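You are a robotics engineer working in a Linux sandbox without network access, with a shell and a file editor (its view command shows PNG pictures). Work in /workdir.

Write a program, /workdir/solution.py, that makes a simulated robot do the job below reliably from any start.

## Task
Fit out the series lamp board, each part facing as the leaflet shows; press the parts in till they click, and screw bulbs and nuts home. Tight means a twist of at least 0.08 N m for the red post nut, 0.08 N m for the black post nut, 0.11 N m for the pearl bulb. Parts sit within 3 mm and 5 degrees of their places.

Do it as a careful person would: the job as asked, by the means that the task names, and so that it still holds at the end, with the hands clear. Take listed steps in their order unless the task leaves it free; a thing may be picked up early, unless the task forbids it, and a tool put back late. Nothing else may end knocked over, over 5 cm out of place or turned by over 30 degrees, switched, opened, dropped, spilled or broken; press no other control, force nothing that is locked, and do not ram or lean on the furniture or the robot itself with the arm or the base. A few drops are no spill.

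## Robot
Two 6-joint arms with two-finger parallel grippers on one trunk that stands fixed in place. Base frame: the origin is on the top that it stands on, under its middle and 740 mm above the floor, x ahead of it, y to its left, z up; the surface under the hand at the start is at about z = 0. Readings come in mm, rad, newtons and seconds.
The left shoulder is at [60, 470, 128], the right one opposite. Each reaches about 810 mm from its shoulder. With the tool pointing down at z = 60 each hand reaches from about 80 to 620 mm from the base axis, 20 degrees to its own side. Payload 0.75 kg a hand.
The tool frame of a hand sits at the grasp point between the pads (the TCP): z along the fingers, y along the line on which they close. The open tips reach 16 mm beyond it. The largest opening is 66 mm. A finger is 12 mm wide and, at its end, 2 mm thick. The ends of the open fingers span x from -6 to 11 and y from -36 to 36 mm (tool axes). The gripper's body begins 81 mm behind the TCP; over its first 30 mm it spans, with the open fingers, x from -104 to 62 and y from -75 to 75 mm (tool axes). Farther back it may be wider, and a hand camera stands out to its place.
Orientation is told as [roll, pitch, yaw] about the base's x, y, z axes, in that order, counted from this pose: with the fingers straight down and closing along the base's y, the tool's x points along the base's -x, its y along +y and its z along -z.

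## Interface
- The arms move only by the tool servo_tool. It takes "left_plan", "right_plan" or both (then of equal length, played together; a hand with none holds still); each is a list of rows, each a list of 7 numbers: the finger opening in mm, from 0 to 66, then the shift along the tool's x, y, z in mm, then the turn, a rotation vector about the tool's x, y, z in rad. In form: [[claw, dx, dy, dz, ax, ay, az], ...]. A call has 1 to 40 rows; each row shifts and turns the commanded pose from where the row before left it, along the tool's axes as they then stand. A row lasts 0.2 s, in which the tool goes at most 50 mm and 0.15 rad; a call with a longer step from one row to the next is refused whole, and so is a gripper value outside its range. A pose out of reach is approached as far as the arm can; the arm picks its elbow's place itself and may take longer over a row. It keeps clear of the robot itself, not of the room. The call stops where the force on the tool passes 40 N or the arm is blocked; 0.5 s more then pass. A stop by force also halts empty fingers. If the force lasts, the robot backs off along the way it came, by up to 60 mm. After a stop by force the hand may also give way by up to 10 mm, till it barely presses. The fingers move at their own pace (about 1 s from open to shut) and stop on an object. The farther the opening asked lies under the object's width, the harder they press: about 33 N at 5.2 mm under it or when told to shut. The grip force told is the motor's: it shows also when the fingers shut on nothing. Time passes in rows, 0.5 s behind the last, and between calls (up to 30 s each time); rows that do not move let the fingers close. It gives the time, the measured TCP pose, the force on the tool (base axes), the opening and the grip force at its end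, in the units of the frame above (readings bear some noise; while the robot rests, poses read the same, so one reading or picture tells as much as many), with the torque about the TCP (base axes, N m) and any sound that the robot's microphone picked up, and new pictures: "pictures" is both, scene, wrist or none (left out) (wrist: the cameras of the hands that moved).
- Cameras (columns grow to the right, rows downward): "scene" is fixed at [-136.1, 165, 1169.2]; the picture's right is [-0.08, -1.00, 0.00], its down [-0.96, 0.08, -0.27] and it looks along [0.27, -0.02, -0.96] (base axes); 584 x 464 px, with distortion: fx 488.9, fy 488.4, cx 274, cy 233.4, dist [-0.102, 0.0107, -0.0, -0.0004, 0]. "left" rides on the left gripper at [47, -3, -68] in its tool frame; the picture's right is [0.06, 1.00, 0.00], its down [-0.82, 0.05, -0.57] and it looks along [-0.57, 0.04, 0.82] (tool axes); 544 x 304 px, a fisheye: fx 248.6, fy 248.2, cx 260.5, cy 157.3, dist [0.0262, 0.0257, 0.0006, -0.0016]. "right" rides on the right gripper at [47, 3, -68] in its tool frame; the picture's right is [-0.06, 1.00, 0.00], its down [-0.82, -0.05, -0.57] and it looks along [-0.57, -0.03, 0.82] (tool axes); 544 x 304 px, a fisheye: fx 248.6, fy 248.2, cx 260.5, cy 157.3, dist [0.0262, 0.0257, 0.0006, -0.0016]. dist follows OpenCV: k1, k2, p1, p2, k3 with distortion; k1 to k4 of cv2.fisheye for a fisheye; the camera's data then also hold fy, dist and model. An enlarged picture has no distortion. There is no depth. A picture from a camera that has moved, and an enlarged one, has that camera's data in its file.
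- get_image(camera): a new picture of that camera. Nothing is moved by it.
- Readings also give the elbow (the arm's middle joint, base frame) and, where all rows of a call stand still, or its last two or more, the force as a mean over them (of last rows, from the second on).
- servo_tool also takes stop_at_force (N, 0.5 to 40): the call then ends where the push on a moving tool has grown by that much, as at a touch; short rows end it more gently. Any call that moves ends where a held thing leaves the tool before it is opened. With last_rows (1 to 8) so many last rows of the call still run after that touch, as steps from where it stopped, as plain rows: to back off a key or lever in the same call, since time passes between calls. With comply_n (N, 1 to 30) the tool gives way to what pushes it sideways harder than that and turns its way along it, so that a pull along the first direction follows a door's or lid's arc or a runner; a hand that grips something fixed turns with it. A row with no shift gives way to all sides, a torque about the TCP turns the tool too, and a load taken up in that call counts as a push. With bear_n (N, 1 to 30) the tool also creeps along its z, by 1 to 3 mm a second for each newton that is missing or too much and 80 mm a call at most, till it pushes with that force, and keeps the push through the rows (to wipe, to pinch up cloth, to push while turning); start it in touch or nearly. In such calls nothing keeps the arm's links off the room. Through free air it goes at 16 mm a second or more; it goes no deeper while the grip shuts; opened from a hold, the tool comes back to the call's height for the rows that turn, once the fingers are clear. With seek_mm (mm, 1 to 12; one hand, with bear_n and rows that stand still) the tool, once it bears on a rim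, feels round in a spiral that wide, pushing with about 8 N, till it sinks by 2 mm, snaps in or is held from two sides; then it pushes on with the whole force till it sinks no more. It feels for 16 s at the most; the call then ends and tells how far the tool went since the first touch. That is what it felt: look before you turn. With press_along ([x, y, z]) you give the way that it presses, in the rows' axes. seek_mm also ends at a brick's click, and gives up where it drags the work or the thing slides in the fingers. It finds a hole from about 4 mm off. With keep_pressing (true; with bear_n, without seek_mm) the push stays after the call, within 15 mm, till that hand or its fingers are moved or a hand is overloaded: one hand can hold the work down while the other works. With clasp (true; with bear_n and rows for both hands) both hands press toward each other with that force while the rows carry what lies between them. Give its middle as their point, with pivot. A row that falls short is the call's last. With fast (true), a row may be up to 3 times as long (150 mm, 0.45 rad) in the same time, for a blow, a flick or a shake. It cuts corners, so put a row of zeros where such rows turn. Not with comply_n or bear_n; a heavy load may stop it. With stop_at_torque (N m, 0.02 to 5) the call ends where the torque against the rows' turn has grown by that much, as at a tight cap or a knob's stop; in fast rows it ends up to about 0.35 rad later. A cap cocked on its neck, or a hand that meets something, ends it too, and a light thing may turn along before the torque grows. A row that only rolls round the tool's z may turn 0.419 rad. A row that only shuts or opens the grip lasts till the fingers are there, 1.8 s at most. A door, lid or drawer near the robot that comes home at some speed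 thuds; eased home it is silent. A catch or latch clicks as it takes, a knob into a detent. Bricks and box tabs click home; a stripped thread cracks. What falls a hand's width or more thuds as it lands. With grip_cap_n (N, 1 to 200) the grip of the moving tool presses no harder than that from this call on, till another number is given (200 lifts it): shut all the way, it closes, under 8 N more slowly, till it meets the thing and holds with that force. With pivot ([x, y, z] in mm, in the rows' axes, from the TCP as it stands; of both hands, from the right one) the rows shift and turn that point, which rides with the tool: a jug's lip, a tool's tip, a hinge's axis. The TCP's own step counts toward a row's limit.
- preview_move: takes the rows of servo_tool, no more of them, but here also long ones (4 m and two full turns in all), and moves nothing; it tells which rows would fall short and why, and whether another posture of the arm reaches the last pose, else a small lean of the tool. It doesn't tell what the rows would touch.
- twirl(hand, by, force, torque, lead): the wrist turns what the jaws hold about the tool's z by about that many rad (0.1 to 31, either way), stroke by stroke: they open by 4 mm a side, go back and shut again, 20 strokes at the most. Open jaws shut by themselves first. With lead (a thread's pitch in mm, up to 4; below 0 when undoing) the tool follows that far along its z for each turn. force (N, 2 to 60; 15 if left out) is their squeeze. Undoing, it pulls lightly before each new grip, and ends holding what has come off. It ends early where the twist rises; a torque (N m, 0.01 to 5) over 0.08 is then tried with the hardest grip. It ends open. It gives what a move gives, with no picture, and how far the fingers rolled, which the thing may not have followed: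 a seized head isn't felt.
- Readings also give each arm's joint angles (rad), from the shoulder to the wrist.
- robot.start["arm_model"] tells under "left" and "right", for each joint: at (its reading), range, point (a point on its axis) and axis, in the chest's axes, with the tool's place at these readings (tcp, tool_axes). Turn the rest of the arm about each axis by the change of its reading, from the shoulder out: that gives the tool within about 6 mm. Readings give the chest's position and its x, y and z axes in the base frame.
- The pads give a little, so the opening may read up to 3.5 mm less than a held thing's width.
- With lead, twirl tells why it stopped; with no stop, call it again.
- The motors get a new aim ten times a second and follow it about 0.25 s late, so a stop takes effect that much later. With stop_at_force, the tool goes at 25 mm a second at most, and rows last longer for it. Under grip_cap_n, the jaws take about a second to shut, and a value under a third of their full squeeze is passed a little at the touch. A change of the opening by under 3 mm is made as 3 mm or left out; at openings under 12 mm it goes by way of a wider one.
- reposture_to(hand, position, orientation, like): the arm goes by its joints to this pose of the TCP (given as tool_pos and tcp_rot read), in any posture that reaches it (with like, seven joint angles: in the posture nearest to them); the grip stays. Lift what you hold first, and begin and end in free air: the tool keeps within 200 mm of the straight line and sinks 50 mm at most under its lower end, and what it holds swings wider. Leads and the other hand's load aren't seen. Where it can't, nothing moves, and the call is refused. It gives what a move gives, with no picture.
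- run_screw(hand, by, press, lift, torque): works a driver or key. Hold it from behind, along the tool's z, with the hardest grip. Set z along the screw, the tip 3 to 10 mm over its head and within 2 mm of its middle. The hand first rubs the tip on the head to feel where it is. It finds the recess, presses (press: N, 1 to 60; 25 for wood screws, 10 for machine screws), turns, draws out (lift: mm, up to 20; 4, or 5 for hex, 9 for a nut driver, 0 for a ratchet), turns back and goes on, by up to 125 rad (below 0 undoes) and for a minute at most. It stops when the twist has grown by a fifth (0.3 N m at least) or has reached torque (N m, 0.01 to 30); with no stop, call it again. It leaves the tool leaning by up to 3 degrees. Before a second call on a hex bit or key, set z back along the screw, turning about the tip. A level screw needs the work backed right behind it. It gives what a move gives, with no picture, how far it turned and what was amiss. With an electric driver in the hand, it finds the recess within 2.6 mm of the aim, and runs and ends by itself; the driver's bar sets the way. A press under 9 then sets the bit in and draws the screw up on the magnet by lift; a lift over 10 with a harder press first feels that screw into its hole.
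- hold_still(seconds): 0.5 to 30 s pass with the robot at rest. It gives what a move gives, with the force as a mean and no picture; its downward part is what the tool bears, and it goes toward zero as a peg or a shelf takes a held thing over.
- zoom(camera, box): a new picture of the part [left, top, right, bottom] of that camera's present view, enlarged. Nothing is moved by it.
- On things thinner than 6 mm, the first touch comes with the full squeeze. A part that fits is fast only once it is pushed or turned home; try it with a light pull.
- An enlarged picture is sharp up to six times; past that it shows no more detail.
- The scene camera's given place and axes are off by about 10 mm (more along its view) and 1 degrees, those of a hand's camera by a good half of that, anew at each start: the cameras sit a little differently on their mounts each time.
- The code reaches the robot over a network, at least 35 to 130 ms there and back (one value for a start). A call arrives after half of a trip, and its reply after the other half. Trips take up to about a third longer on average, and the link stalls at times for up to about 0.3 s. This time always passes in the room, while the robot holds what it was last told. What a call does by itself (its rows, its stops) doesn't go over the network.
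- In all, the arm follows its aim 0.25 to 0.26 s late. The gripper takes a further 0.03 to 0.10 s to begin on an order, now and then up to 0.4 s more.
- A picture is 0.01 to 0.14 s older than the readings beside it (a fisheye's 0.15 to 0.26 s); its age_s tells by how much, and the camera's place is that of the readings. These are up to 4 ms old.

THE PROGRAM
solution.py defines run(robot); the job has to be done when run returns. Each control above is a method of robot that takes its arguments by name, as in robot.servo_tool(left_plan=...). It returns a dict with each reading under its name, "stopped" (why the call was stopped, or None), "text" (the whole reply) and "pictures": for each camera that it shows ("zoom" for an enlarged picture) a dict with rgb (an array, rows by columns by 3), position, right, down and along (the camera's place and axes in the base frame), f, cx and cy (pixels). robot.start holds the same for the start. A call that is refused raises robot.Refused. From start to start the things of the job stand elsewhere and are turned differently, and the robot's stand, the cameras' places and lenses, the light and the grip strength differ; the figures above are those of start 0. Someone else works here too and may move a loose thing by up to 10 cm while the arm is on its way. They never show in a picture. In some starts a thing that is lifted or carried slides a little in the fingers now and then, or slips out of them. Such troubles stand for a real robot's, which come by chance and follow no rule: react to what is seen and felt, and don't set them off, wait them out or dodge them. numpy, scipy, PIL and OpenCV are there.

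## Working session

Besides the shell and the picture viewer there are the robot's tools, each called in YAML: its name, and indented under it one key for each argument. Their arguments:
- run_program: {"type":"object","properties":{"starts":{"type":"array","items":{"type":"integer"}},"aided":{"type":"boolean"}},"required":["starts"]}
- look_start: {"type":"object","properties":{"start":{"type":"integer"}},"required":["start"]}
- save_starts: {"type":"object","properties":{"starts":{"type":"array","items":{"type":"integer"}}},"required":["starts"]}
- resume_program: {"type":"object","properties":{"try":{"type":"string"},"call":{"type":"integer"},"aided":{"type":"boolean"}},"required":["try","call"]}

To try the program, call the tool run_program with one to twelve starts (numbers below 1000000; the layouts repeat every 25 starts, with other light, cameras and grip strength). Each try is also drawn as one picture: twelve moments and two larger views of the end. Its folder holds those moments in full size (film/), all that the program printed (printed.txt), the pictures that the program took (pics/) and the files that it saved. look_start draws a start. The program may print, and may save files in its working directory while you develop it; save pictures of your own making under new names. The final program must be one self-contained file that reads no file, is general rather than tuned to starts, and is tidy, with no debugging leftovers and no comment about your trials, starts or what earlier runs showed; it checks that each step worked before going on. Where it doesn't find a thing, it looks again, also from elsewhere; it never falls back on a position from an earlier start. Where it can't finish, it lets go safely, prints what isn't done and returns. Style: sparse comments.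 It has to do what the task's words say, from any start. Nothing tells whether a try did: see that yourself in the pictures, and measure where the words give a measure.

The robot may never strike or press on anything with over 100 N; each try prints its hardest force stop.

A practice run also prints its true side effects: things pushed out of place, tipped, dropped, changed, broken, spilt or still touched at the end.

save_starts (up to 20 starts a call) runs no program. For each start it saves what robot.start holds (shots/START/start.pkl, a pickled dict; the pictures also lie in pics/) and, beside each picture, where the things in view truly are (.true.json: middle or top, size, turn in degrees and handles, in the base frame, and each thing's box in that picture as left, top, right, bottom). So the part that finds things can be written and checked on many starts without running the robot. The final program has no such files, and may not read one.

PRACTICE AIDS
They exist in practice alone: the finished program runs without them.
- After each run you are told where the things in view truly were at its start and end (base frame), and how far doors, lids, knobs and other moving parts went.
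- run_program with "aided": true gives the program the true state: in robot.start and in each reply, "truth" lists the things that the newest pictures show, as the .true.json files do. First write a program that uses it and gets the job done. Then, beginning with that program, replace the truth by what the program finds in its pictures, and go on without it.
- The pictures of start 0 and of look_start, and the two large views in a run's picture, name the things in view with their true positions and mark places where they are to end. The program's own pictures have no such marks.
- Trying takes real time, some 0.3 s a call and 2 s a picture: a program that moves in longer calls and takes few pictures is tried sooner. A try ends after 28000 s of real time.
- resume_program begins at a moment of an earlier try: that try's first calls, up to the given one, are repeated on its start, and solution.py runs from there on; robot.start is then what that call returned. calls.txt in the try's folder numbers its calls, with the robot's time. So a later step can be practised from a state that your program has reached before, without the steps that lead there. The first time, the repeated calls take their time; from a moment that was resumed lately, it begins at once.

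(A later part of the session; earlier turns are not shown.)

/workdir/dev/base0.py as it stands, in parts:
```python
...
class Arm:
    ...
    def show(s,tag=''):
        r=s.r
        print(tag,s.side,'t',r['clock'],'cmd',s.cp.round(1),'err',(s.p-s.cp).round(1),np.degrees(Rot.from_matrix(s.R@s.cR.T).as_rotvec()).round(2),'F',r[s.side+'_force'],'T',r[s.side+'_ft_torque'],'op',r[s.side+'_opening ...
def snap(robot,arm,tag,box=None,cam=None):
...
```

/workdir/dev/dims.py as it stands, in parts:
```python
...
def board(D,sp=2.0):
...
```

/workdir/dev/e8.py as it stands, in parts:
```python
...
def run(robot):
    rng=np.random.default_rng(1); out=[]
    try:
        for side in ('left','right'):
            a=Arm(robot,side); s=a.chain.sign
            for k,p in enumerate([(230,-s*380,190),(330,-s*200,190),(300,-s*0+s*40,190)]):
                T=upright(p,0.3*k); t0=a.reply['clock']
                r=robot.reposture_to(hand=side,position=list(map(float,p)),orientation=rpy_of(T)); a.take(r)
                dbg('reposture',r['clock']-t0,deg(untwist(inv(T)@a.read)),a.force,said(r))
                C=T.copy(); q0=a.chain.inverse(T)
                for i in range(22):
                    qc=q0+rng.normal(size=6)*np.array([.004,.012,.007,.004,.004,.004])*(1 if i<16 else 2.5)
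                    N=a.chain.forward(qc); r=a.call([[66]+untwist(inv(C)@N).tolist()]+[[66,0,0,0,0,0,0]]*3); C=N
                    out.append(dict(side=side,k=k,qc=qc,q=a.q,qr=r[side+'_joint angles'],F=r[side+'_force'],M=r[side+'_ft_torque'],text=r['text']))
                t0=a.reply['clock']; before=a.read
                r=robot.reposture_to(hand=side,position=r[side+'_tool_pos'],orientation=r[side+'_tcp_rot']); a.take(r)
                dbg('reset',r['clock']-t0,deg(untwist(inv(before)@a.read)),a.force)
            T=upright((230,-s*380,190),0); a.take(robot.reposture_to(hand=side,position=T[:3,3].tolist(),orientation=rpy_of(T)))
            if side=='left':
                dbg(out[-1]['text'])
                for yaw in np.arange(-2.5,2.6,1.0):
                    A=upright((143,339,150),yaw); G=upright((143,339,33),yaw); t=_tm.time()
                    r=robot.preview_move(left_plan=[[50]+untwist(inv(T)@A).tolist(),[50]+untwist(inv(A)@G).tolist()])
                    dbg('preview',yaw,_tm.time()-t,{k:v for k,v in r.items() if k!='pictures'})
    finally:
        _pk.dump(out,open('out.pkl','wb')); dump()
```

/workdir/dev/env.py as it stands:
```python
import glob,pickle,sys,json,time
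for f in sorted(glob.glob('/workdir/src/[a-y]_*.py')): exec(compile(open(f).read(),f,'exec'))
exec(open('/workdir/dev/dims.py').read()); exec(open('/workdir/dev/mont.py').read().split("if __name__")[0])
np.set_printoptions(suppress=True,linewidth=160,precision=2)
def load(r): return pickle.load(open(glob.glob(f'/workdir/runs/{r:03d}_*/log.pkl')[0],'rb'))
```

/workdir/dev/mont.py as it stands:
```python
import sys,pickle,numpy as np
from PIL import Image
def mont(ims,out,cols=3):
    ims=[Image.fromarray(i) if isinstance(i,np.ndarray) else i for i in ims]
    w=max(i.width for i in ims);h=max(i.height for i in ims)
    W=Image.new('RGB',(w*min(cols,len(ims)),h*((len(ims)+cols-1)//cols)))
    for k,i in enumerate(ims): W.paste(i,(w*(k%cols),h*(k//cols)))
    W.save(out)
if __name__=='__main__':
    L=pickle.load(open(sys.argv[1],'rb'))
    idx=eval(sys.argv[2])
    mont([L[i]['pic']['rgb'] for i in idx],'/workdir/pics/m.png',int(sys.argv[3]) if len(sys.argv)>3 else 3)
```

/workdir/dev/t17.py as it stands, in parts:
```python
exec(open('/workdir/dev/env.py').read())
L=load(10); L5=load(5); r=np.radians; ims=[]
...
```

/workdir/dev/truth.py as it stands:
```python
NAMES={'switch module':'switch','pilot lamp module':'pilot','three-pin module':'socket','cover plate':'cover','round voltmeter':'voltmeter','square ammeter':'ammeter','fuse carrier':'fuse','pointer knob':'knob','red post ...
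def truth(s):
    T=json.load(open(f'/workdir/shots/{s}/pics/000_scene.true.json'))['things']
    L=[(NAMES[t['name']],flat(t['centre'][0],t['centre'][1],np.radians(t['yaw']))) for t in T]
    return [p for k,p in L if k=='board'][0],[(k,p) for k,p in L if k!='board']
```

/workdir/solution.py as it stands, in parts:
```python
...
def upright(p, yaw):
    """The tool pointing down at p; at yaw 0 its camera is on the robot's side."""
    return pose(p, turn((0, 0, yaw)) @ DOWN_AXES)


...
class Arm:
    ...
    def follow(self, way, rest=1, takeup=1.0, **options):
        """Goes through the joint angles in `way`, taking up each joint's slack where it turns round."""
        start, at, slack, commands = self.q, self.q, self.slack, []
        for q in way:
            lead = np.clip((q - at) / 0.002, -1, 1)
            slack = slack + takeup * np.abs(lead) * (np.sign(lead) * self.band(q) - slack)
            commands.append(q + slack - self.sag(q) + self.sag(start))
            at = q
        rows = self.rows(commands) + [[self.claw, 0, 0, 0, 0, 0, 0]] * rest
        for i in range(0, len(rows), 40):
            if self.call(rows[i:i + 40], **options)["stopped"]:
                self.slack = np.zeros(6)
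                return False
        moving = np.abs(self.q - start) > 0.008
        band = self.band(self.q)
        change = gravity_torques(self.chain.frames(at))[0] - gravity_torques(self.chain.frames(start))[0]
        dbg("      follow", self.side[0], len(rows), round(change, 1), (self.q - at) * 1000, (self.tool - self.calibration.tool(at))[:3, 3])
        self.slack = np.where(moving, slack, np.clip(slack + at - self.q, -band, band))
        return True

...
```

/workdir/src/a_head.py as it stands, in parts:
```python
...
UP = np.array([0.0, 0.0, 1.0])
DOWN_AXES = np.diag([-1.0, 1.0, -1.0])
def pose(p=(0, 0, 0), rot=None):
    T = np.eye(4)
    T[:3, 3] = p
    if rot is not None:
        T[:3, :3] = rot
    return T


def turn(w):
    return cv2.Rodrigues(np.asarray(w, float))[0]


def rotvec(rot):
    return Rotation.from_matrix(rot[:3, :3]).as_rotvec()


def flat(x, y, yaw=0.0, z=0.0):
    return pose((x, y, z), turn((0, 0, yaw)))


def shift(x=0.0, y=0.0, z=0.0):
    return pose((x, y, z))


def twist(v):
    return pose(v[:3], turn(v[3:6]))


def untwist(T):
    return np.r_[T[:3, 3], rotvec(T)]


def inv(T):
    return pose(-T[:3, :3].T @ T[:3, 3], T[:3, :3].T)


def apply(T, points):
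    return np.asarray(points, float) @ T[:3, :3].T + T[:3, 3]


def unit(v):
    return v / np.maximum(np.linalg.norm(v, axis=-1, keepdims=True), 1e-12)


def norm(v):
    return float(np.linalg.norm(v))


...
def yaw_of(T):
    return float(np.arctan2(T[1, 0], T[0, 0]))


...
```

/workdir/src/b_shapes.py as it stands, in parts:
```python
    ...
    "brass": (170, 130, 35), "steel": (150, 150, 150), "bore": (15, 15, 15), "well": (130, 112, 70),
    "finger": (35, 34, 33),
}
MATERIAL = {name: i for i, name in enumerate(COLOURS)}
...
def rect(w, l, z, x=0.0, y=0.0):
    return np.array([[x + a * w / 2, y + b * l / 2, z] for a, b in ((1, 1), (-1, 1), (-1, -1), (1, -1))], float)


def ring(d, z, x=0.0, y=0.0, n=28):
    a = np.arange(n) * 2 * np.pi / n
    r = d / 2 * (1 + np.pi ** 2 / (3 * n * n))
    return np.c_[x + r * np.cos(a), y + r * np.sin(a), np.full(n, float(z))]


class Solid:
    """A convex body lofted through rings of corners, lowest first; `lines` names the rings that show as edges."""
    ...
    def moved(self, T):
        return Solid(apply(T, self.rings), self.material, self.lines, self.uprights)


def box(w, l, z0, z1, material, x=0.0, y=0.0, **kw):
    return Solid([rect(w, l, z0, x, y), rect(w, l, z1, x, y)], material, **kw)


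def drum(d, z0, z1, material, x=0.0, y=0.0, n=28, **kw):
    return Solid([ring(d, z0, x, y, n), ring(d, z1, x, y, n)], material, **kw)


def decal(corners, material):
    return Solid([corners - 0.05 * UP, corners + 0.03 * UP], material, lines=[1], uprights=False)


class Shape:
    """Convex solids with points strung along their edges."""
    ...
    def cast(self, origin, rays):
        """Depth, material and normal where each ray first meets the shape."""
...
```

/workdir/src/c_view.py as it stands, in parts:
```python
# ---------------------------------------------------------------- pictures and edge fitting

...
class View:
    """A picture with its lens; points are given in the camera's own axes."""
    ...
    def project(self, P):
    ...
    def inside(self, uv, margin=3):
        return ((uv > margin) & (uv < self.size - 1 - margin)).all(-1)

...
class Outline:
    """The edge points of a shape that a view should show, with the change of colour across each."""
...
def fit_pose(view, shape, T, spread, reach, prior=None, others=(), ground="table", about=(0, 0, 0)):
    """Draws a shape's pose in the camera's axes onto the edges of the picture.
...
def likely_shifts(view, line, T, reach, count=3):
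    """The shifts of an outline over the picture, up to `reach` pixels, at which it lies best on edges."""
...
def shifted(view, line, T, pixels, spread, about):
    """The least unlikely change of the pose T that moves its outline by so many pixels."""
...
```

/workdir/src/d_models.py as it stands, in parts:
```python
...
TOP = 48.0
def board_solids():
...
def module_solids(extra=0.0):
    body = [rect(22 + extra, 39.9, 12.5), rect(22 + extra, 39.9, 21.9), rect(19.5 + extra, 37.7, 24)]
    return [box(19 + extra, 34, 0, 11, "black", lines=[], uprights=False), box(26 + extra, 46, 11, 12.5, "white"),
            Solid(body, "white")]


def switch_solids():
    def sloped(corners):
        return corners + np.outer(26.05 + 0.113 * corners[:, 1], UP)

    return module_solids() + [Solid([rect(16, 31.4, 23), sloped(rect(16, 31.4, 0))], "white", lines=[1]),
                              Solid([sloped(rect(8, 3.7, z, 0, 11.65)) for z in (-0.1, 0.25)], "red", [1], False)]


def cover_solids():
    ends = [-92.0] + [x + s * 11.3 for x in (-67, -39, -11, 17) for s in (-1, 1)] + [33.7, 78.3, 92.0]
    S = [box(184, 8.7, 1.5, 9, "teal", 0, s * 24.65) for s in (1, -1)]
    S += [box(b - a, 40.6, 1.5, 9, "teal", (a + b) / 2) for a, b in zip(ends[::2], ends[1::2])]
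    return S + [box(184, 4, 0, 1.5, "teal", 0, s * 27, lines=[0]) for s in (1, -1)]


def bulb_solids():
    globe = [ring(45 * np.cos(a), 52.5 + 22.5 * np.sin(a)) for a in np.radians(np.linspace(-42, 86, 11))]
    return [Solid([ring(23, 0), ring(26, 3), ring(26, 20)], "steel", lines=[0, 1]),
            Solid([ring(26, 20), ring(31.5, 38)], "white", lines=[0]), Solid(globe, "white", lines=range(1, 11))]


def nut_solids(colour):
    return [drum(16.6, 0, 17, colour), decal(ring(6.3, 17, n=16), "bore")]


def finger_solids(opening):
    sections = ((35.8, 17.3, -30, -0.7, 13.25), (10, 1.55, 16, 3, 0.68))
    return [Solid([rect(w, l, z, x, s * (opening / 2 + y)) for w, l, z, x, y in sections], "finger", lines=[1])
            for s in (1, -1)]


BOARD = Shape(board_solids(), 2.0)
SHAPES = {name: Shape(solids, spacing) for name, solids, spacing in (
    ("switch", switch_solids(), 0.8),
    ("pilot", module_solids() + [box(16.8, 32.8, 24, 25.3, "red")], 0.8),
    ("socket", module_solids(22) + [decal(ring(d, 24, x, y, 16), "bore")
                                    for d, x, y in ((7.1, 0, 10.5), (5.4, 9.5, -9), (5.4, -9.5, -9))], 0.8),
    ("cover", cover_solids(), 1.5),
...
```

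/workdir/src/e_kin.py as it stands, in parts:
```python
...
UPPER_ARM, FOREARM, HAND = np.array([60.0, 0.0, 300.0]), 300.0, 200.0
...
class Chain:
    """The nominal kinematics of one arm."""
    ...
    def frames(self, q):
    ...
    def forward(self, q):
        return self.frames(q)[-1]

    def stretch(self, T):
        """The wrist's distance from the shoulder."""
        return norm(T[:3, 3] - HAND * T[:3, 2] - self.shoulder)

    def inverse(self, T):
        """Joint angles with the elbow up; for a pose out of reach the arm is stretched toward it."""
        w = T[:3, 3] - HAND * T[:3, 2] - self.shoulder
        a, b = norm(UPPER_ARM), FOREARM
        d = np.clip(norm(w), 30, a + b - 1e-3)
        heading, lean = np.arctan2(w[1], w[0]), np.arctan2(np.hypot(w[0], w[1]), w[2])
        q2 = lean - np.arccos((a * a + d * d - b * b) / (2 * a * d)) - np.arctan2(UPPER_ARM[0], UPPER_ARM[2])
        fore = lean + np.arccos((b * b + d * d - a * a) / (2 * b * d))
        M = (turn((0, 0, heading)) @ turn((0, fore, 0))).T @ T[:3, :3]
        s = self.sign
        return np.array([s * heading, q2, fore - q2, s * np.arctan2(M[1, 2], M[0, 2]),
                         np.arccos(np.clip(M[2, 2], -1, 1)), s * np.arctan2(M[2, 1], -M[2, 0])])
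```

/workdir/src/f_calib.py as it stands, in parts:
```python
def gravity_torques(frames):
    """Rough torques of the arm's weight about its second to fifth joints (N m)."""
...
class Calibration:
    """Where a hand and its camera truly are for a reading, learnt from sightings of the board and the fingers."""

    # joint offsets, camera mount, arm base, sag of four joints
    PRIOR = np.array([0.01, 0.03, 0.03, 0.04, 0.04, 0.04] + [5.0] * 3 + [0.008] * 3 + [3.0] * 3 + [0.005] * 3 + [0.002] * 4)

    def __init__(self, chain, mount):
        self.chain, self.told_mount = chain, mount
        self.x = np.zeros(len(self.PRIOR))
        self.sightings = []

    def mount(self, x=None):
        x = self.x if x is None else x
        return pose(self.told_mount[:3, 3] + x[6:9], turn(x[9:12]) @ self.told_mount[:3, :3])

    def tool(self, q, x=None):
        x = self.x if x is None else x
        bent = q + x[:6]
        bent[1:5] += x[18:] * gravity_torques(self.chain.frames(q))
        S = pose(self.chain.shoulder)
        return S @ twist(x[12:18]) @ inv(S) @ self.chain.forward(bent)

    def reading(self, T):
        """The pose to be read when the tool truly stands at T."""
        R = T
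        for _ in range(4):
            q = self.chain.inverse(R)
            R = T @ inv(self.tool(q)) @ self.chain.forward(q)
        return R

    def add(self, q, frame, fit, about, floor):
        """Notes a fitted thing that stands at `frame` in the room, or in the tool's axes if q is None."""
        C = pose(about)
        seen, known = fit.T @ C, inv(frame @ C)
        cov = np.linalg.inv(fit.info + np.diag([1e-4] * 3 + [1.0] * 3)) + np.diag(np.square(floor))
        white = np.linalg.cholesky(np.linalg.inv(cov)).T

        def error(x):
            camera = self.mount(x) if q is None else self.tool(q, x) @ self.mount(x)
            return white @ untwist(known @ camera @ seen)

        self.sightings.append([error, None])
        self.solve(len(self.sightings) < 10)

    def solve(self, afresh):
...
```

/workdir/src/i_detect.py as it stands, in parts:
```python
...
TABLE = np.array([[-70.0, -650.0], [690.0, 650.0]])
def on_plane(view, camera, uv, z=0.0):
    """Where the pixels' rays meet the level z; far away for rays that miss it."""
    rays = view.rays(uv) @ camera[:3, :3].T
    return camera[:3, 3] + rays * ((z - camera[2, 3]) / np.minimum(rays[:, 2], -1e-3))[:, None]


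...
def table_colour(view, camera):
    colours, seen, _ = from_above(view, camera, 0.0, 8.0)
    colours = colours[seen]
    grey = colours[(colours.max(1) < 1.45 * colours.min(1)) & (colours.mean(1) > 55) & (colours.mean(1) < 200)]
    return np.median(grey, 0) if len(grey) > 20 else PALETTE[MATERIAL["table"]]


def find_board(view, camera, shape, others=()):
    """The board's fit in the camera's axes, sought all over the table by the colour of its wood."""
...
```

```bash
cd /workdir && cp -r src src_ctx1 && python3 - <<'E'
p='/workdir/src/d_models.py'; s=open(p).read()
s=s[:s.index('BOARD = Shape')]+'''class Kind:
    """A sort of thing, the ways to hold it, and its places on the board.

    It looks the same after a turn by `period` (0: any turn). Its bottom meets the board at the height `entry` and
    is home at `seat`. A grip is (turn, width, height of the contact, length of finger beyond the contact).
    """

    def __init__(self, name, solids, hue, period=2 * np.pi, grips=(), places=(), entry=TOP, seat=TOP, thread=None):
        self.name, self.hue, self.period, self.grips, self.places = name, hue, period, grips, places
        self.entry, self.seat, self.thread = entry, seat, thread
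        corners = np.concatenate([s.rings.reshape(-1, 3) for s in solids])
        self.size = np.r_[2 * np.abs(corners[:, :2]).max(0), corners[:, 2].max()]
        self.middle = UP * self.size[2] / 2
        self.round = len(solids[0].rings[0]) > 4
        self.shape = Shape(solids, float(np.clip(self.size.max() / 55, 0.4, 1.5)))
        self.corners = np.r_[rect(*self.size[:2], 0), rect(*self.size)]

    def yaws(self, step):
        return np.arange(0, max(self.period - 1e-6, 1e-6), step)


def square_grips(across_y, across_x, height):
    return [(k * np.pi / 2, across_x if k % 2 else across_y, height, 4.0) for k in range(4)]


def round_grips(width, height, depth, count=16):
    return [(k * 2 * np.pi / count, width, height, depth) for k in range(count)]


SWITCH = Kind("switch module", switch_solids(), "light", grips=square_grips(40, 22, 18.5),
              places=[(-135, -62), (-107, -62), (-79, -62)], seat=37)
PILOT = Kind("pilot lamp module", module_solids() + [box(16.8, 32.8, 24, 25.3, "red")], "light", np.pi,
             square_grips(40, 22, 18.5), [(-51, -62)], seat=37)
SOCKET = Kind("three-pin module", socket_solids(), "light", grips=square_grips(40, 44, 18.5), places=[(-12, -62)],
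              seat=37)
COVER = Kind("cover plate", cover_solids(), "teal", grips=[(0, 58, 5.5, 3), (np.pi, 58, 5.5, 3)],
             places=[(-68, -62)], entry=61)
VOLTMETER = Kind("voltmeter", voltmeter_solids(), "light", grips=round_grips(50.4, 19, 4.5), places=[(68, 63)], seat=36)
AMMETER = Kind("ammeter", ammeter_solids(), "light", grips=square_grips(48, 48, 19), places=[(138, 63)], seat=36)
KNOB = Kind("knob", knob_solids(), "dark", grips=round_grips(26, 7.5, 4), places=[(20, 4)], entry=58, seat=48)
FUSE = Kind("fuse carrier", fuse_solids(), "light", np.pi, square_grips(13.5, 35.4, 21.5), [(-135, 4), (-60, 4)],
            entry=60, seat=50)
RED_NUT = Kind("red nut", nut_solids("red"), "red", 0, round_grips(16.6, 10, 5), [(85, 4)], 65, 53, (1.0, 0.13))
BLACK_NUT = Kind("black nut", nut_solids("black"), "dark", 0, round_grips(16.6, 10, 5), [(140, 4)], 65, 53, (1.0, 0.13))
BULB = Kind("bulb", bulb_solids(), "light", 0, round_grips(45, 52.5, 10) + round_grips(45, 52.5, 26),
            [(-70, 63), (-140, 63), (0, 63)], 76, 58, (3.6, 0.17))
RACK = Kind("rack", rack_solids(), "yellow", np.pi)

STEPS = [[SWITCH, PILOT, SOCKET], [COVER], [VOLTMETER, AMMETER], [KNOB, FUSE], [RED_NUT, BLACK_NUT], [BULB]]
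KINDS = [kind for step in STEPS for kind in step] + [RACK]
LEAFLET = Shape([box(1, 420, 0, 297, "white").moved(twist([0, 0, 0, 0, np.pi / 6, 0]))], 8.0)


'''
s=s.replace('''def cover_solids():''','''def socket_solids():
    holes = ((7.1, 0, 10.5), (5.4, 9.5, -9), (5.4, -9.5, -9))
    return module_solids(22) + [decal(ring(d, 24, x, y, 16), "bore") for d, x, y in holes]


def cover_solids():''')
s=s.replace('''def bulb_solids():''','''def voltmeter_solids():
    return [drum(42, 0, 12, "black", lines=[], uprights=False),
            Solid([ring(50.4, 12), ring(50.4, 23.9), ring(48.3, 25.2)], "black"),
            decal(ring(43.8, 25.2, n=40), "cream"), box(26, 7.8, 25.2, 25.9, "black", 0, -11.8)]


def ammeter_solids():
    return [box(38, 38, 0, 12, "black", lines=[], uprights=False), box(47.8, 47.8, 11.8, 25.3, "black"),
            decal(rect(42.8, 42.8, 26), "cream"), decal(rect(25.5, 7.8, 26.15, 0, -11.4), "black")]


def knob_solids():
    return [Solid([ring(26, 0), ring(26, 10), ring(23, 18)], "black"), decal(rect(2.3, 9.5, 18, 0, 6.7), "white")]


def fuse_solids():
    return [box(34, 12, 0, 10, "brass", lines=[], uprights=False), box(45.6, 17.6, 10, 14.8, "white"),
            box(35.4, 13.5, 14.8, 28.8, "white")]


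def rack_solids():
    return [box(210, 44, 0, 12, "beech")] + [decal(ring(27, 12, x), "pit") for x in (-65, 0, 65)]


def bulb_solids():''')
open(p,'w').write(s)
p='/workdir/src/b_shapes.py'; s=open(p).read()
s=s.replace('''    "finger": (35, 34, 33),''','''    "beech": (165, 130, 70), "finger": (35, 34, 33),''')
open(p,'w').write(s)
p='/workdir/src/f_calib.py'; s=open(p).read()
s=s.replace('''    # joint offsets, camera mount, arm base, sag of four joints
    PRIOR = np.array([0.01, 0.03, 0.03, 0.04, 0.04, 0.04] + [5.0] * 3 + [0.008] * 3 + [3.0] * 3 + [0.005] * 3 + [0.002] * 4)
''','''    # Spreads of the joint offsets, the camera's mount, the arm's base and the sag of four joints.
    PRIOR = np.r_[0.01, 0.03, 0.03, [0.04] * 3, [5] * 3, [0.008] * 3, 30, 30, 2, 0.004, 0.004, 0.04, [0.002] * 4]
''')
s=s.replace('''        S = pose(self.chain.shoulder)
        return S @ twist(x[12:18]) @ inv(S) @ self.chain.forward(bent)

    def reading(self, T):
        """The pose to be read when the tool truly stands at T."""
        R = T
        for _ in range(4):
            q = self.chain.inverse(R)
            R = T @ inv(self.tool(q)) @ self.chain.forward(q)
        return R
''','''        return self.base(x) @ self.chain.forward(bent)

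    def base(self, x=None):
        x = self.x if x is None else x
        return pose(self.chain.shoulder) @ twist(x[12:18]) @ pose(-self.chain.shoulder)

    def joints(self, T):
        """The joint angles to be read when the tool truly stands at T."""
        bent = self.chain.inverse(inv(self.base()) @ T)
        q = bent - self.x[:6]
        q[1:5] -= self.x[18:] * gravity_torques(self.chain.frames(q))
        return q
''')
s=s.replace("        self.solve(len(self.sightings) < 10)","        self.solve(len(self.sightings) < 8)")
open(p,'w').write(s)
E
cat > src/g_arm.py <<'E'
# ---------------------------------------------------------------- moving an arm

TIP = np.array([0.0, 0.0, 16.0])
FULL_STRETCH = 602.0


class Halted(Exception):
    """A move was cut short."""


def upright(p, yaw):
    """The tool pointing down at p; at yaw 0 its camera is on the robot's side."""
    return pose(p, turn((0, 0, yaw)) @ DOWN_AXES)


def between(A, B, t):
    return pose(A[:3, 3] + t * (B[:3, 3] - A[:3, 3]), A[:3, :3] @ turn(t * rotvec(inv(A) @ B)))


class Eye:
    """A camera whose place in the room is `self.camera`."""

    def __init__(self, robot, name):
        self.robot, self.name = robot, name
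        self.lens = View(robot.start["pictures"][name])

    def look(self, points=None, widest=150):
        """A new picture, enlarged round the given points of the room."""
        if points is None:
            reply = self.robot.get_image(camera=self.name)
        else:
            uv = self.lens.project(apply(inv(self.camera), points))
            lo, hi = np.maximum(uv.min(0), 0), np.minimum(uv.max(0), self.lens.size)
            half = float(np.clip((hi - lo).max() / 2, 45, widest))
            middle = np.clip((lo + hi) / 2, half, self.lens.size - half)
            reply = self.robot.zoom(camera=self.name, box=[int(v) for v in np.r_[middle - half, middle + half]])
        return View(next(iter(reply["pictures"].values())))

    def in_the_way(self):
        return []


class Arm(Eye):
    """Poses given to an arm are true ones. Its commands lead each joint by what friction and weight take."""

    def __init__(self, robot, side):
        super().__init__(robot, side)
        self.chain = Chain(side)
        self.take(robot.start)
        self.calibration = Calibration(self.chain, inv(self.read) @ self.lens.told)
        self.claw = 66.0
        self.relax()

    def take(self, reply):
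        self.reply = reply
        rot = Rotation.from_euler("xyz", reply[self.name + "_tcp_rot"]).as_matrix() @ DOWN_AXES
        self.read = pose(reply[self.name + "_tool_pos"], rot)
        self.q = self.chain.inverse(self.read)
        self.opening = reply[self.name + "_opening"]

    def relax(self):
        """Commands the very pose that is read, so that the arm stops pushing."""
        position, orientation, like = (self.reply[self.name + key] for key in ("_tool_pos", "_tcp_rot", "_joint angles"))
        self.aim = self.read
        try:
            self.take(self.robot.reposture_to(hand=self.name, position=position, orientation=orientation, like=like))
        except self.robot.Refused as refusal:
            dbg("      relax refused", refusal)
        self.heading, self.bias, self.moved = np.zeros(6), np.zeros(6), np.zeros(6, bool)

    @property
    def tool(self):
        return self.calibration.tool(self.q)

    @property
    def camera(self):
        return self.tool @ self.calibration.mount()

    @property
    def shoulder(self):
        return apply(self.calibration.base(), self.chain.shoulder)

    def stretch(self, T):
        """The wrist's distance from the shoulder."""
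        return norm(apply(T, -HAND * UP) - self.shoulder)

    def within_reach(self, T, limit=FULL_STRETCH):
        """T, leaning about the fingertips as far as the arm's length asks for."""
        tip = apply(T, TIP)
        axis = unit(np.cross(tip - self.shoulder, UP))
        for _ in range(6):
            excess = self.stretch(T) - limit
            if excess < 0.2:
                break
            T = pose(tip) @ pose(rot=turn(axis * min(excess / 190, 0.2))) @ pose(-tip) @ T
        return T

    def joints(self, T):
        return self.calibration.joints(self.within_reach(T))

    def friction(self, q):
        """How far each joint trails a command that moves on, and how far its load bends it."""
        load = gravity_torques(self.chain.frames(q))
        band = np.array([0.003, 0.006 + 0.0015 * abs(load[0]), 0.007, 0.003, 0.003, 0.003])
        return band, np.r_[0, 0.0025 * load[0], 0.0015 * load[1], 0, 0, 0]

    def rows(self, start, poses, longest=(48.0, 0.145)):
        rows = []
        for goal in poses:
            step = untwist(inv(start) @ goal)
            n = int(max(norm(step[:3]) / longest[0], norm(step[3:]) / longest[1])) + 1
            way = [between(start, goal, i / n) for i in range(n + 1)]
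            rows += [[self.claw] + untwist(inv(a) @ b).tolist() for a, b in zip(way, way[1:])]
            start = goal
        return rows

    def still(self, count):
        return [[self.claw, 0, 0, 0, 0, 0, 0]] * count

    def call(self, rows, **options):
        self.take(self.robot.servo_tool(**{self.name + "_plan": rows}, **options))
        return self.reply

    def follow(self, way, rest=1, takeup=1.0):
        """Goes through the joint angles in `way`, taking up each joint's slack where it turns round."""
        start = at = self.q
        band, sag = self.friction(start)
        lead = self.chain.inverse(self.aim) - start + sag
        heading = np.where(self.moved, self.heading, np.clip((lead - self.bias) / band, -1, 1))
        bias, commands = lead - heading * band, []
        for q in way:
            pull = np.clip((q - at) / 0.002, -1, 1)
            heading = heading + takeup * np.abs(pull) * (np.sign(pull) - heading)
            bias = bias * np.exp(-np.abs(q - at).max() / 0.3)
            band, sag = self.friction(q)
            commands.append(self.chain.forward(q + heading * band - sag + bias))
            at = q
        rows = self.rows(self.aim, commands) + self.still(rest)
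        self.aim = commands[-1]
        for i in range(0, len(rows), 40):
            reply = self.call(rows[i:i + 40])
            if reply["stopped"] or "out of reach" in reply["text"]:
                dbg("      HALT", said(reply))
                self.relax()
                if reply["stopped"]:
                    raise Halted(reply["stopped"])
                return
        self.heading, self.bias, self.moved = heading, bias, np.abs(self.q - start) > 0.008
        track(self, start, way, heading, rest, len(rows))

    def line(self, T, step=30.0, start=None):
        start = self.tool if start is None else start
        d = untwist(inv(start) @ T)
        n = int(max(norm(d[:3]) / step, norm(d[3:]) / 0.12)) + 1
        return [self.joints(between(start, T, (i + 1) / n)) for i in range(n)]

    def move(self, T, step=30.0, rest=1):
        self.follow(self.line(T, step), rest)

    def settle(self, T, tolerance=0.6, height=1.0, tries=4, point=TIP):
        """Nudges the tool till its `point` is where it would be with the tool at T; gives the miss."""
        T = self.within_reach(T)
        for k in range(tries + 1):
            tool = self.tool
            miss = apply(T, point) - apply(tool, point)
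            askew = norm(rotvec(inv(T) @ tool)) > 0.012
            if k == tries or (norm(miss[:2]) < tolerance and abs(miss[2]) < height and not askew):
                dbg("      settled", k, miss)
                return miss
            self.follow([self.joints(T if askew else shift(*miss) @ tool)], takeup=0.6)

    def can_go(self, *poses):
        """Asks the robot whether the arm gets through these poses without meeting itself."""
        q, way = self.chain.inverse(self.aim), []
        for T in poses:
            goal = self.joints(T)
            n = int(np.abs(goal - q).max() / 0.6) + 1
            way += [self.chain.forward(q + (goal - q) * (i + 1) / n) for i in range(n)]
            q = goal
        try:
            reply = self.robot.preview_move(**{self.name + "_plan": self.rows(self.aim, way, (1000.0, 3.0))})
        except self.robot.Refused:
            return True
        dbg("      preview", reply["text"][:150])
        return "meet" not in reply["text"]

    def grip(self, opening):
        self.claw = float(np.clip(opening, 0, 66))
        self.call(self.still(1))

    def bear(self, force, direction, rows=8, **options):
        """Presses along a direction of the room; tells whether something clicked."""
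        along = (self.tool[:3, :3].T @ direction).tolist()
        reply = self.call(self.still(rows), bear_n=force, press_along=along, **options)
        dbg("      bear", force, reply[self.name + "_force"], said(reply))
        return any(sound in str(reply.get("heard")) for sound in ("snap", "click"))

    def look(self, points=None, widest=150):
        view = super().look(points, widest)
        self.q = self.chain.inverse(view.told @ inv(self.calibration.told_mount))
        return view

    def in_the_way(self):
        return [(Shape(finger_solids(self.opening), 0.7), inv(self.calibration.mount()))]


E
cat > src/h_room.py <<'E'
# ---------------------------------------------------------------- keeping clear

class Block:
    """An obstacle: a box of half sizes `half`, grown sideways by `radius`."""

    def __init__(self, T, half, radius=0.0):
        self.T, self.half, self.radius = T, np.array(half, float), radius
        self.extent = np.abs(T[:3, :3]) @ (self.half + [radius, radius, 0])

    def distance(self, points):
        d = np.abs((points - self.T[:3, 3]) @ self.T[:3, :3]) - self.half
        side = np.hypot(*np.maximum(d[:, :2], 0).T) + np.minimum(d[:, :2].max(1), 0) - self.radius
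        return np.hypot(np.maximum(side, 0), np.maximum(d[:, 2], 0)) + np.minimum(np.maximum(side, d[:, 2]), 0)


def block_round(corners, T, round_):
    lo, hi = corners.min(0), corners.max(0)
    half = (hi - lo) / 2
    return Block(T @ pose(lo + half), half * UP, half[0]) if round_ else Block(T @ pose(lo + half), half)


def blocks_of(solids, T):
    return [block_round(s.rings.reshape(-1, 3), T, len(s.rings[0]) > 4) for s in solids if np.ptp(s.rings[..., 2]) > 1]


def post(p, radius, height):
    return Block(shift(p[0], p[1], height / 2), UP * height / 2, radius)


def gap(points, blocks, enough=30.0):
    """The least distance between the points and the blocks, as far as it matters."""
    lo, hi = points.min(0), points.max(0)
    for block in blocks:
        centre = block.T[:3, 3]
        if (np.maximum(lo - centre, centre - hi) - block.extent).max() < enough:
            enough = min(enough, float(block.distance(points).min()))
    return enough


def hand_points(opening):
    """Points on the hand's surface, in the tool's axes."""
    points = []
    for back in (0, 5, 10, 16, 23, 31, 40, 50, 62, 78, 97):
        for x in np.linspace(-1, 1, 3 + back // 30) * (6 + 0.28 * back) + 2.5:
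            for y in (0.1 * back, 2 + 0.445 * back):
                points += [(x, s * (opening / 2 + y), 16 - back) for s in (1, -1)]
    rim = [(62, 0), (62, 25), (30, 45), (25, 75), (0, 75), (-25, 75), (-35, 35), (-70, 25), (-104, 20), (-104, 0)]
    points += [(x, s * y, z) for x, y in rim for s in (1, -1) for z in (-81, -111, -150)]
    points += [(47, 0, -55), (65, 0, -62), (0, 0, -81), (-50, 0, -81)]
    return np.r_[np.array(points, float), ring(100, -190, n=8), ring(100, -240, n=8)]


class Thing:
    """A loose thing as it was last seen."""

    def __init__(self, kind, T, quality=1.0):
        self.kind, self.T, self.quality = kind, T, quality

    @property
    def middle(self):
        return apply(self.T, self.kind.middle)

    def block(self):
        return block_round(self.kind.corners, self.T, self.kind.round)


E
cat >> src/i_detect.py <<'E'
def find_leaflet(view, camera):
    """The leaflet's pose by the white of its lower and side margins, and how plainly they show."""
    light = (view.image / table_colour(view, camera)).min(2)
    lean = twist([0, 0, 0, 0, np.pi / 6, 0])
    along, up = np.linspace(-200, 200, 25), np.linspace(10, 200, 12)
    border = [((y, 4), (y, -10)) for y in along] + [((s * 206, z), (s * 220, z)) for z in up for s in (1, -1)]
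    border = apply(lean, np.pad(np.array(border), ((0, 0), (0, 0), (1, 0))))
    x, y = np.meshgrid(np.arange(380, 680, 5.0), np.arange(-330, 330, 5.0))
    spots = np.c_[x.ravel(), y.ravel(), np.zeros(x.size)]
    best = (0.0, None)
    for yaw in np.linspace(-0.08, 0.08, 5):
        uv = view.project(apply(inv(camera), spots[:, None, None] + border @ turn((0, 0, yaw)).T))
        u, v = np.moveaxis(np.clip(np.round(uv), 0, view.size - 1).astype(int), -1, 0)
        inner, outer = np.moveaxis(light[v, u], -1, 0)
        score = (np.clip((inner - outer) / 0.3, -0.3, 1) * (inner > 1.25) * view.inside(uv).all(-1)).mean(1)
        if score.max() > best[0]:
            best = (float(score.max()), flat(*spots[score.argmax(), :2], yaw))
    return best


HUE_OF = {"white": "light", "cream": "light", "black": "dark", "bore": "dark", "red": "red", "teal": "teal",
          "beech": "yellow"}


def hues(view, camera):
    """Masks of the parts' colours, judged against the table nearby."""
    level = view.image / table_colour(view, camera)
    mean = level.mean(2)
    bare = (level.max(2) < 1.2 * level.min(2)) & (mean > 0.65) & (mean < 1.25)
    small = cv2.resize(np.dstack([mean * bare, bare]).astype(np.float32), (32, 32), interpolation=cv2.INTER_AREA)
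    small = cv2.GaussianBlur(small, (0, 0), 2.5)
    level /= cv2.resize((small[..., 0] + 0.02) / (small[..., 1] + 0.02), tuple(view.size))[..., None]
    r, g, b = np.moveaxis(level, -1, 0)
    return {"light": (level.min(2) > 1.22) & (r < 1.5 * b), "dark": (level.max(2) < 0.66) & (g < 1.35 * r) & (r < 1.5 * g),
            "red": (r > 1.9 * g) & (r > 0.6), "teal": (g > 1.35 * r) & (b > 1.3 * r),
            "yellow": (g > 1.3 * b) & (r > 1.08 * g) & (r < 1.5 * g)}


def colour_match(view, masks, shape, T, others):
    """How well the worst matching of a shape's colours shows where the pose T puts it."""
    uv = view.project(apply(T, shape.points))
    lo, hi = np.maximum(uv.min(0), 0), np.minimum(uv.max(0), view.size - 1)
    if (hi <= lo).any():
        return 0.0
    grid = np.stack(np.meshgrid(*np.linspace(lo, hi, 56).T), -1)
    rays = view.rays(grid.reshape(-1, 2))
    depth, material, normal = shape.cast(inv(T)[:3, 3], rays @ T[:3, :3])
    for other, To in others:
        material[other.cast(inv(To)[:3, 3], rays @ To[:3, :3])[0] < depth] = -1
    facing = (normal @ T[2, :3] < -0.45)
    u, v = np.round(grid).astype(int).reshape(-1, 2).T
    shares = []
    for name, hue in HUE_OF.items():
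        own = ndimage.binary_erosion((material == MATERIAL[name]).reshape(56, 56)).ravel() & facing
        if own.sum() >= 4:
            shares.append(masks[hue][v[own], u[own]].mean())
    return float(min(shares, default=0.0))


def covered(view, others):
    """The pixels that known shapes take up."""
    mask = np.zeros(view.rgb.shape[:2], np.uint8)
    for shape, T in others:
        for solid in shape.solids:
            P = apply(T, solid.rings.reshape(-1, 3))
            if P[:, 2].min() > 5:
                cv2.fillConvexPoly(mask, cv2.convexHull(np.clip(view.project(P), -1e4, 1e4).astype(np.int32)), 1)
    return mask > 0


def patches(view, camera, masks, others):
    """The patches of colour on the table that may be things: their hue, middle pixel, area and direction."""
    free = ~covered(view, others)
    for hue, mask in masks.items():
        mask = cv2.morphologyEx((mask & free).astype(np.uint8), cv2.MORPH_OPEN, np.ones((2, 2)))
        for contour in cv2.findContours(mask, cv2.RETR_EXTERNAL, cv2.CHAIN_APPROX_NONE)[0]:
            if len(contour) < 20:
                continue
            hull = cv2.convexHull(contour)[:, 0].astype(float)
            rim = on_plane(view, camera, hull, 15.0)[:, :2].astype(np.float32)
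            middle, size, angle = cv2.minAreaRect(rim)
            if (TABLE[0] < middle).all() and (middle < TABLE[1]).all() and min(size) > 9 and max(size) < 260:
                yaw = np.radians(angle) + (np.pi / 2 if size[1] > size[0] else 0)
                yield hue, view.project(apply(inv(camera), np.r_[middle, 15.0])), max(size), yaw


def identify(view, camera, masks, others, guesses, ground="table"):
    """The thing that best explains the picture, out of guesses (kind, pose in the room)."""
    spread, ranked = np.array([8, 8, 5, 0.02, 0.02, 0.15]), []
    for kind, P in guesses:
        T = inv(camera) @ P
        line = Outline(view, kind.shape, T, (), ground, 70)
        if len(line) >= 25:
            shifts, grain = likely_shifts(view, line, T, max(12 * view.f[0] / norm(T[:3, 3]), 4), 1)
            ranked += [(score, kind, T, line, pixels, grain) for score, pixels in shifts]
    ranked.sort(key=lambda entry: -entry[0])
    best, tried = None, {}
    for score, kind, T, line, pixels, grain in ranked:
        tried[kind] = tried.get(kind, 0) + 1
        if tried[kind] > 4 or score < 0.7 * ranked[0][0]:
            continue
        give = spread * [1, 1, 1, 1, 1, 1 if kind.period else 0.01]
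        start = shifted(view, line, T, pixels, give, kind.middle)
        fit = fit_pose(view, kind.shape, start, give, 3.0 * grain + 2, T, others, ground, kind.middle)
        if fit.score > 0.3:
            quality = fit.score * (0.3 + 0.7 * colour_match(view, masks, kind.shape, fit.T, others))
            if best is None or quality > best.quality:
                best = Thing(kind, camera @ fit.T, quality)
                best.fit = fit
    return best


def find_things(view, camera, others, known=(), near=None, within=np.inf):
    """The things standing on the table in a picture, but for those already known there."""
    masks, found = hues(view, camera), []
    for hue, pixel, length, yaw in sorted(patches(view, camera, masks, others), key=lambda patch: -patch[2]):
        guesses = []
        for kind in KINDS:
            top = kind.size[2] * (0.7 if kind is BULB else 0.8)
            x, y, _ = on_plane(view, camera, pixel, top)[0]
            if kind.hue != hue or not 0.55 < length / kind.size[:2].max() < 1.3 + kind.size[2] / 60:
                continue
            if near is not None and norm(near[:2] - (x, y)) > within:
                continue
            yaws = yaw + kind.yaws(np.pi if kind.size[0] > 100 else np.pi / 12)
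            guesses += [(kind, flat(x, y, a)) for a in yaws]
        taken = [(thing.kind.shape, inv(camera) @ thing.T) for thing in [*known, *found]]
        u, v = np.clip(pixel, 0, view.size - 1).astype(int)
        if guesses and not covered(view, taken)[v, u]:
            thing = identify(view, camera, masks, others, guesses)
            if thing and thing.quality > 0.2:
                found.append(thing)
    return found


E
cat > dev/hooks.py <<'E'
import pickle as _pk, time as _tm
LOG=[]; _OUT=[]; TRACK=[]; _T0=_tm.time()
def dbg(*a):
    with np.printoptions(suppress=True,precision=2,linewidth=200): _OUT.append(' '.join(f'{v:.2f}' if isinstance(v,float) else str(v) for v in a))
def deg(v): return np.asarray(v)*[1,1,1,57.3,57.3,57.3]
def said(r): return ' | '.join(l for l in r['text'].split('\n') if not l.startswith(('left_','right_','chest')) and 'joints allow' not in l)
def track(a,start,way,heading,rest,n):
    TRACK.append(dict(side=a.name,start=start,prev=way[-2] if len(way)>1 else start,goal=way[-1],aim=a.chain.inverse(a.aim),q=a.q,heading=heading,rest=rest,n=n,miss=(a.tool-a.calibration.tool(way[-1]))[:3,3],claw=a.claw))
_vi=View.__init__
def _vi2(self,pic): _vi(self,pic); self.pic=pic
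View.__init__=_vi2
def keep(tag,view,**kw): LOG.append(dict(tag=tag,pic=view.pic,**kw)); return len(LOG)-1
def dump():
    _pk.dump(LOG,open('log.pkl','wb')); _pk.dump(TRACK,open('track.pkl','wb')); open('dbg.txt','w').write('\n'.join(_OUT)+'\n'); print('real',round(_tm.time()-_T0))
E
python3 - <<'E'
p='/workdir/src/e_kin.py'; s=open(p).read()
a=s.index('    def stretch'); b=s.index('    def inverse')
open(p,'w').write(s[:a]+s[b:])
p='/workdir/dev/env.py'; s=open(p).read()
s+='''def dbg(*a): pass
def keep(*a,**k): return 0
def deg(v): return np.asarray(v)*[1,1,1,57.3,57.3,57.3]
exec(open('/workdir/dev/truth.py').read())
BOARD=Shape(board_solids(),2.0)
KD=dict(zip(('switch','pilot','socket','cover','voltmeter','ammeter','knob','fuse','red nut','black nut','bulb','rack'),KINDS)); SHAPES={k:v.shape for k,v in KD.items()}; KN={v:k for k,v in KD.items()}
def runs(r,s=None): return sorted(glob.glob(f'/workdir/runs/{r:03d}_start*'))
'''
open(p,'w').write(s)
E
cat > dev/t18.py <<'E'
exec(open('/workdir/dev/env.py').read())
for s in range(20):
    d=pickle.load(open(f'shots/{s}/start.pkl','rb')); B,L=truth(s); v=View(d['pictures']['scene'])
    f=find_board(v,v.told,BOARD); cam=B@inv(f.T); t=time.time(); sc,P=find_leaflet(v,cam)
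    print(s,round(sc,2),P[:2,3],round(yaw_of(P),2),B[:2,3],round(time.time()-t,1))
E
python3 dev/t18.py
```

```text
0 0.82 [515.  45.] 0.0 [276.  49.] 0.7
1 0.76 [530.  15.] -0.04 [325.  42.] 0.6
2 1.0 [480. -20.] 0.0 [257.  16.] 0.6
3 0.9 [485.  55.] 0.04 [271.  71.] 0.6
4 0.76 [535. -60.] 0.0 [325. -60.] 0.6
5 0.91 [530. -55.] 0.0 [313. -53.] 0.7
6 0.78 [525. -30.] -0.04 [264. -66.] 0.7
7 0.82 [535. -50.] 0.0 [322. -70.] 0.7
8 0.61 [530.  50.] 0.04 [196.  53.] 0.8
9 0.9 [525. -60.] 0.04 [333. -45.] 0.8
10 0.53 [530.  45.] -0.04 [368.  53.] 0.8
11 0.8 [515.  55.] 0.0 [325.  40.] 0.7
12 0.73 [540.  50.] 0.0 [330.  42.] 0.7
13 1.0 [530. -60.] 0.0 [325. -60.] 0.7
14 0.84 [520.  35.] 0.0 [344.  24.] 0.7
15 0.69 [535. -75.] 0.0 [316. -75.] 0.7
16 0.71 [510. -15.] -0.08 [359. -80.] 0.7
17 0.93 [515. 135.] -0.04 [368. 116.] 0.7
18 0.56 [580. -65.] -0.04 [328. -65.] 0.7
19 0.9 [530. -60.] 0.0 [325. -60.] 0.7
```

```bash
cd /workdir && cat > dev/t19.py <<'E'
exec(open('/workdir/dev/env.py').read())
O=pickle.load(open('/workdir/runs/012_start3/out.pkl','rb')); H=hand_points(50)
ok=np.array([o['text'].startswith('every') for o in O])
def sep(g,k):
    return min(((g[k]<t).sum()+(g[~k]>=t).sum(),t) for t in np.arange(-60,60,1.)), round(g[k].min()), round(g[~k].max())
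for name,sets,sl in (('base',[[post((60,470),85,135)],[post((60,470),85,100)],[post((60,470),70,200)],[post((60,470),100,25),post((60,470),70,135)],[post((60,470),100,70),post((60,470),60,170)],[post((60,470),85,80),post((60,470),50,170)]],slice(0,170)),('mast',[[post((0,0),28,900)],[post((0,0),45,70),post((0,0),20,900)],[post((0,0),45,100),post((-25,0),20,900)],[post((0,0),45,130)]],slice(170,None))):
    for b in sets:
        g=np.array([gap(apply(o['G'],H),b,100) for o in O[sl]]); print(name,[(x.radius,x.half[2]*2) for x in b],sep(g,ok[sl]))
E
python3 dev/t19.py
```

```text
base [(85, np.float64(135.0))] ((np.int64(9), np.float64(10.0)), -21, 14)
base [(85, np.float64(100.0))] ((np.int64(13), np.float64(14.0)), -1, 27)
base [(70, np.float64(200.0))] ((np.int64(9), np.float64(24.0)), -7, 29)
base [(100, np.float64(25.0)), (70, np.float64(135.0))] ((np.int64(9), np.float64(19.0)), -6, 29)
base [(100, np.float64(70.0)), (60, np.float64(170.0))] ((np.int64(10), np.float64(13.0)), 4, 21)
base [(85, np.float64(80.0)), (50, np.float64(170.0))] ((np.int64(8), np.float64(18.0)), 3, 30)
mast [(28, np.float64(900.0))] ((np.int64(7), np.float64(-5.0)), -24, 13)
mast [(45, np.float64(70.0)), (20, np.float64(900.0))] ((np.int64(6), np.float64(4.0)), -16, 21)
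mast [(45, np.float64(100.0)), (20, np.float64(900.0))] ((np.int64(7), np.float64(-8.0)), -15, 8)
mast [(45, np.float64(130.0))] ((np.int64(6), np.float64(-19.0)), -24, 1)
```

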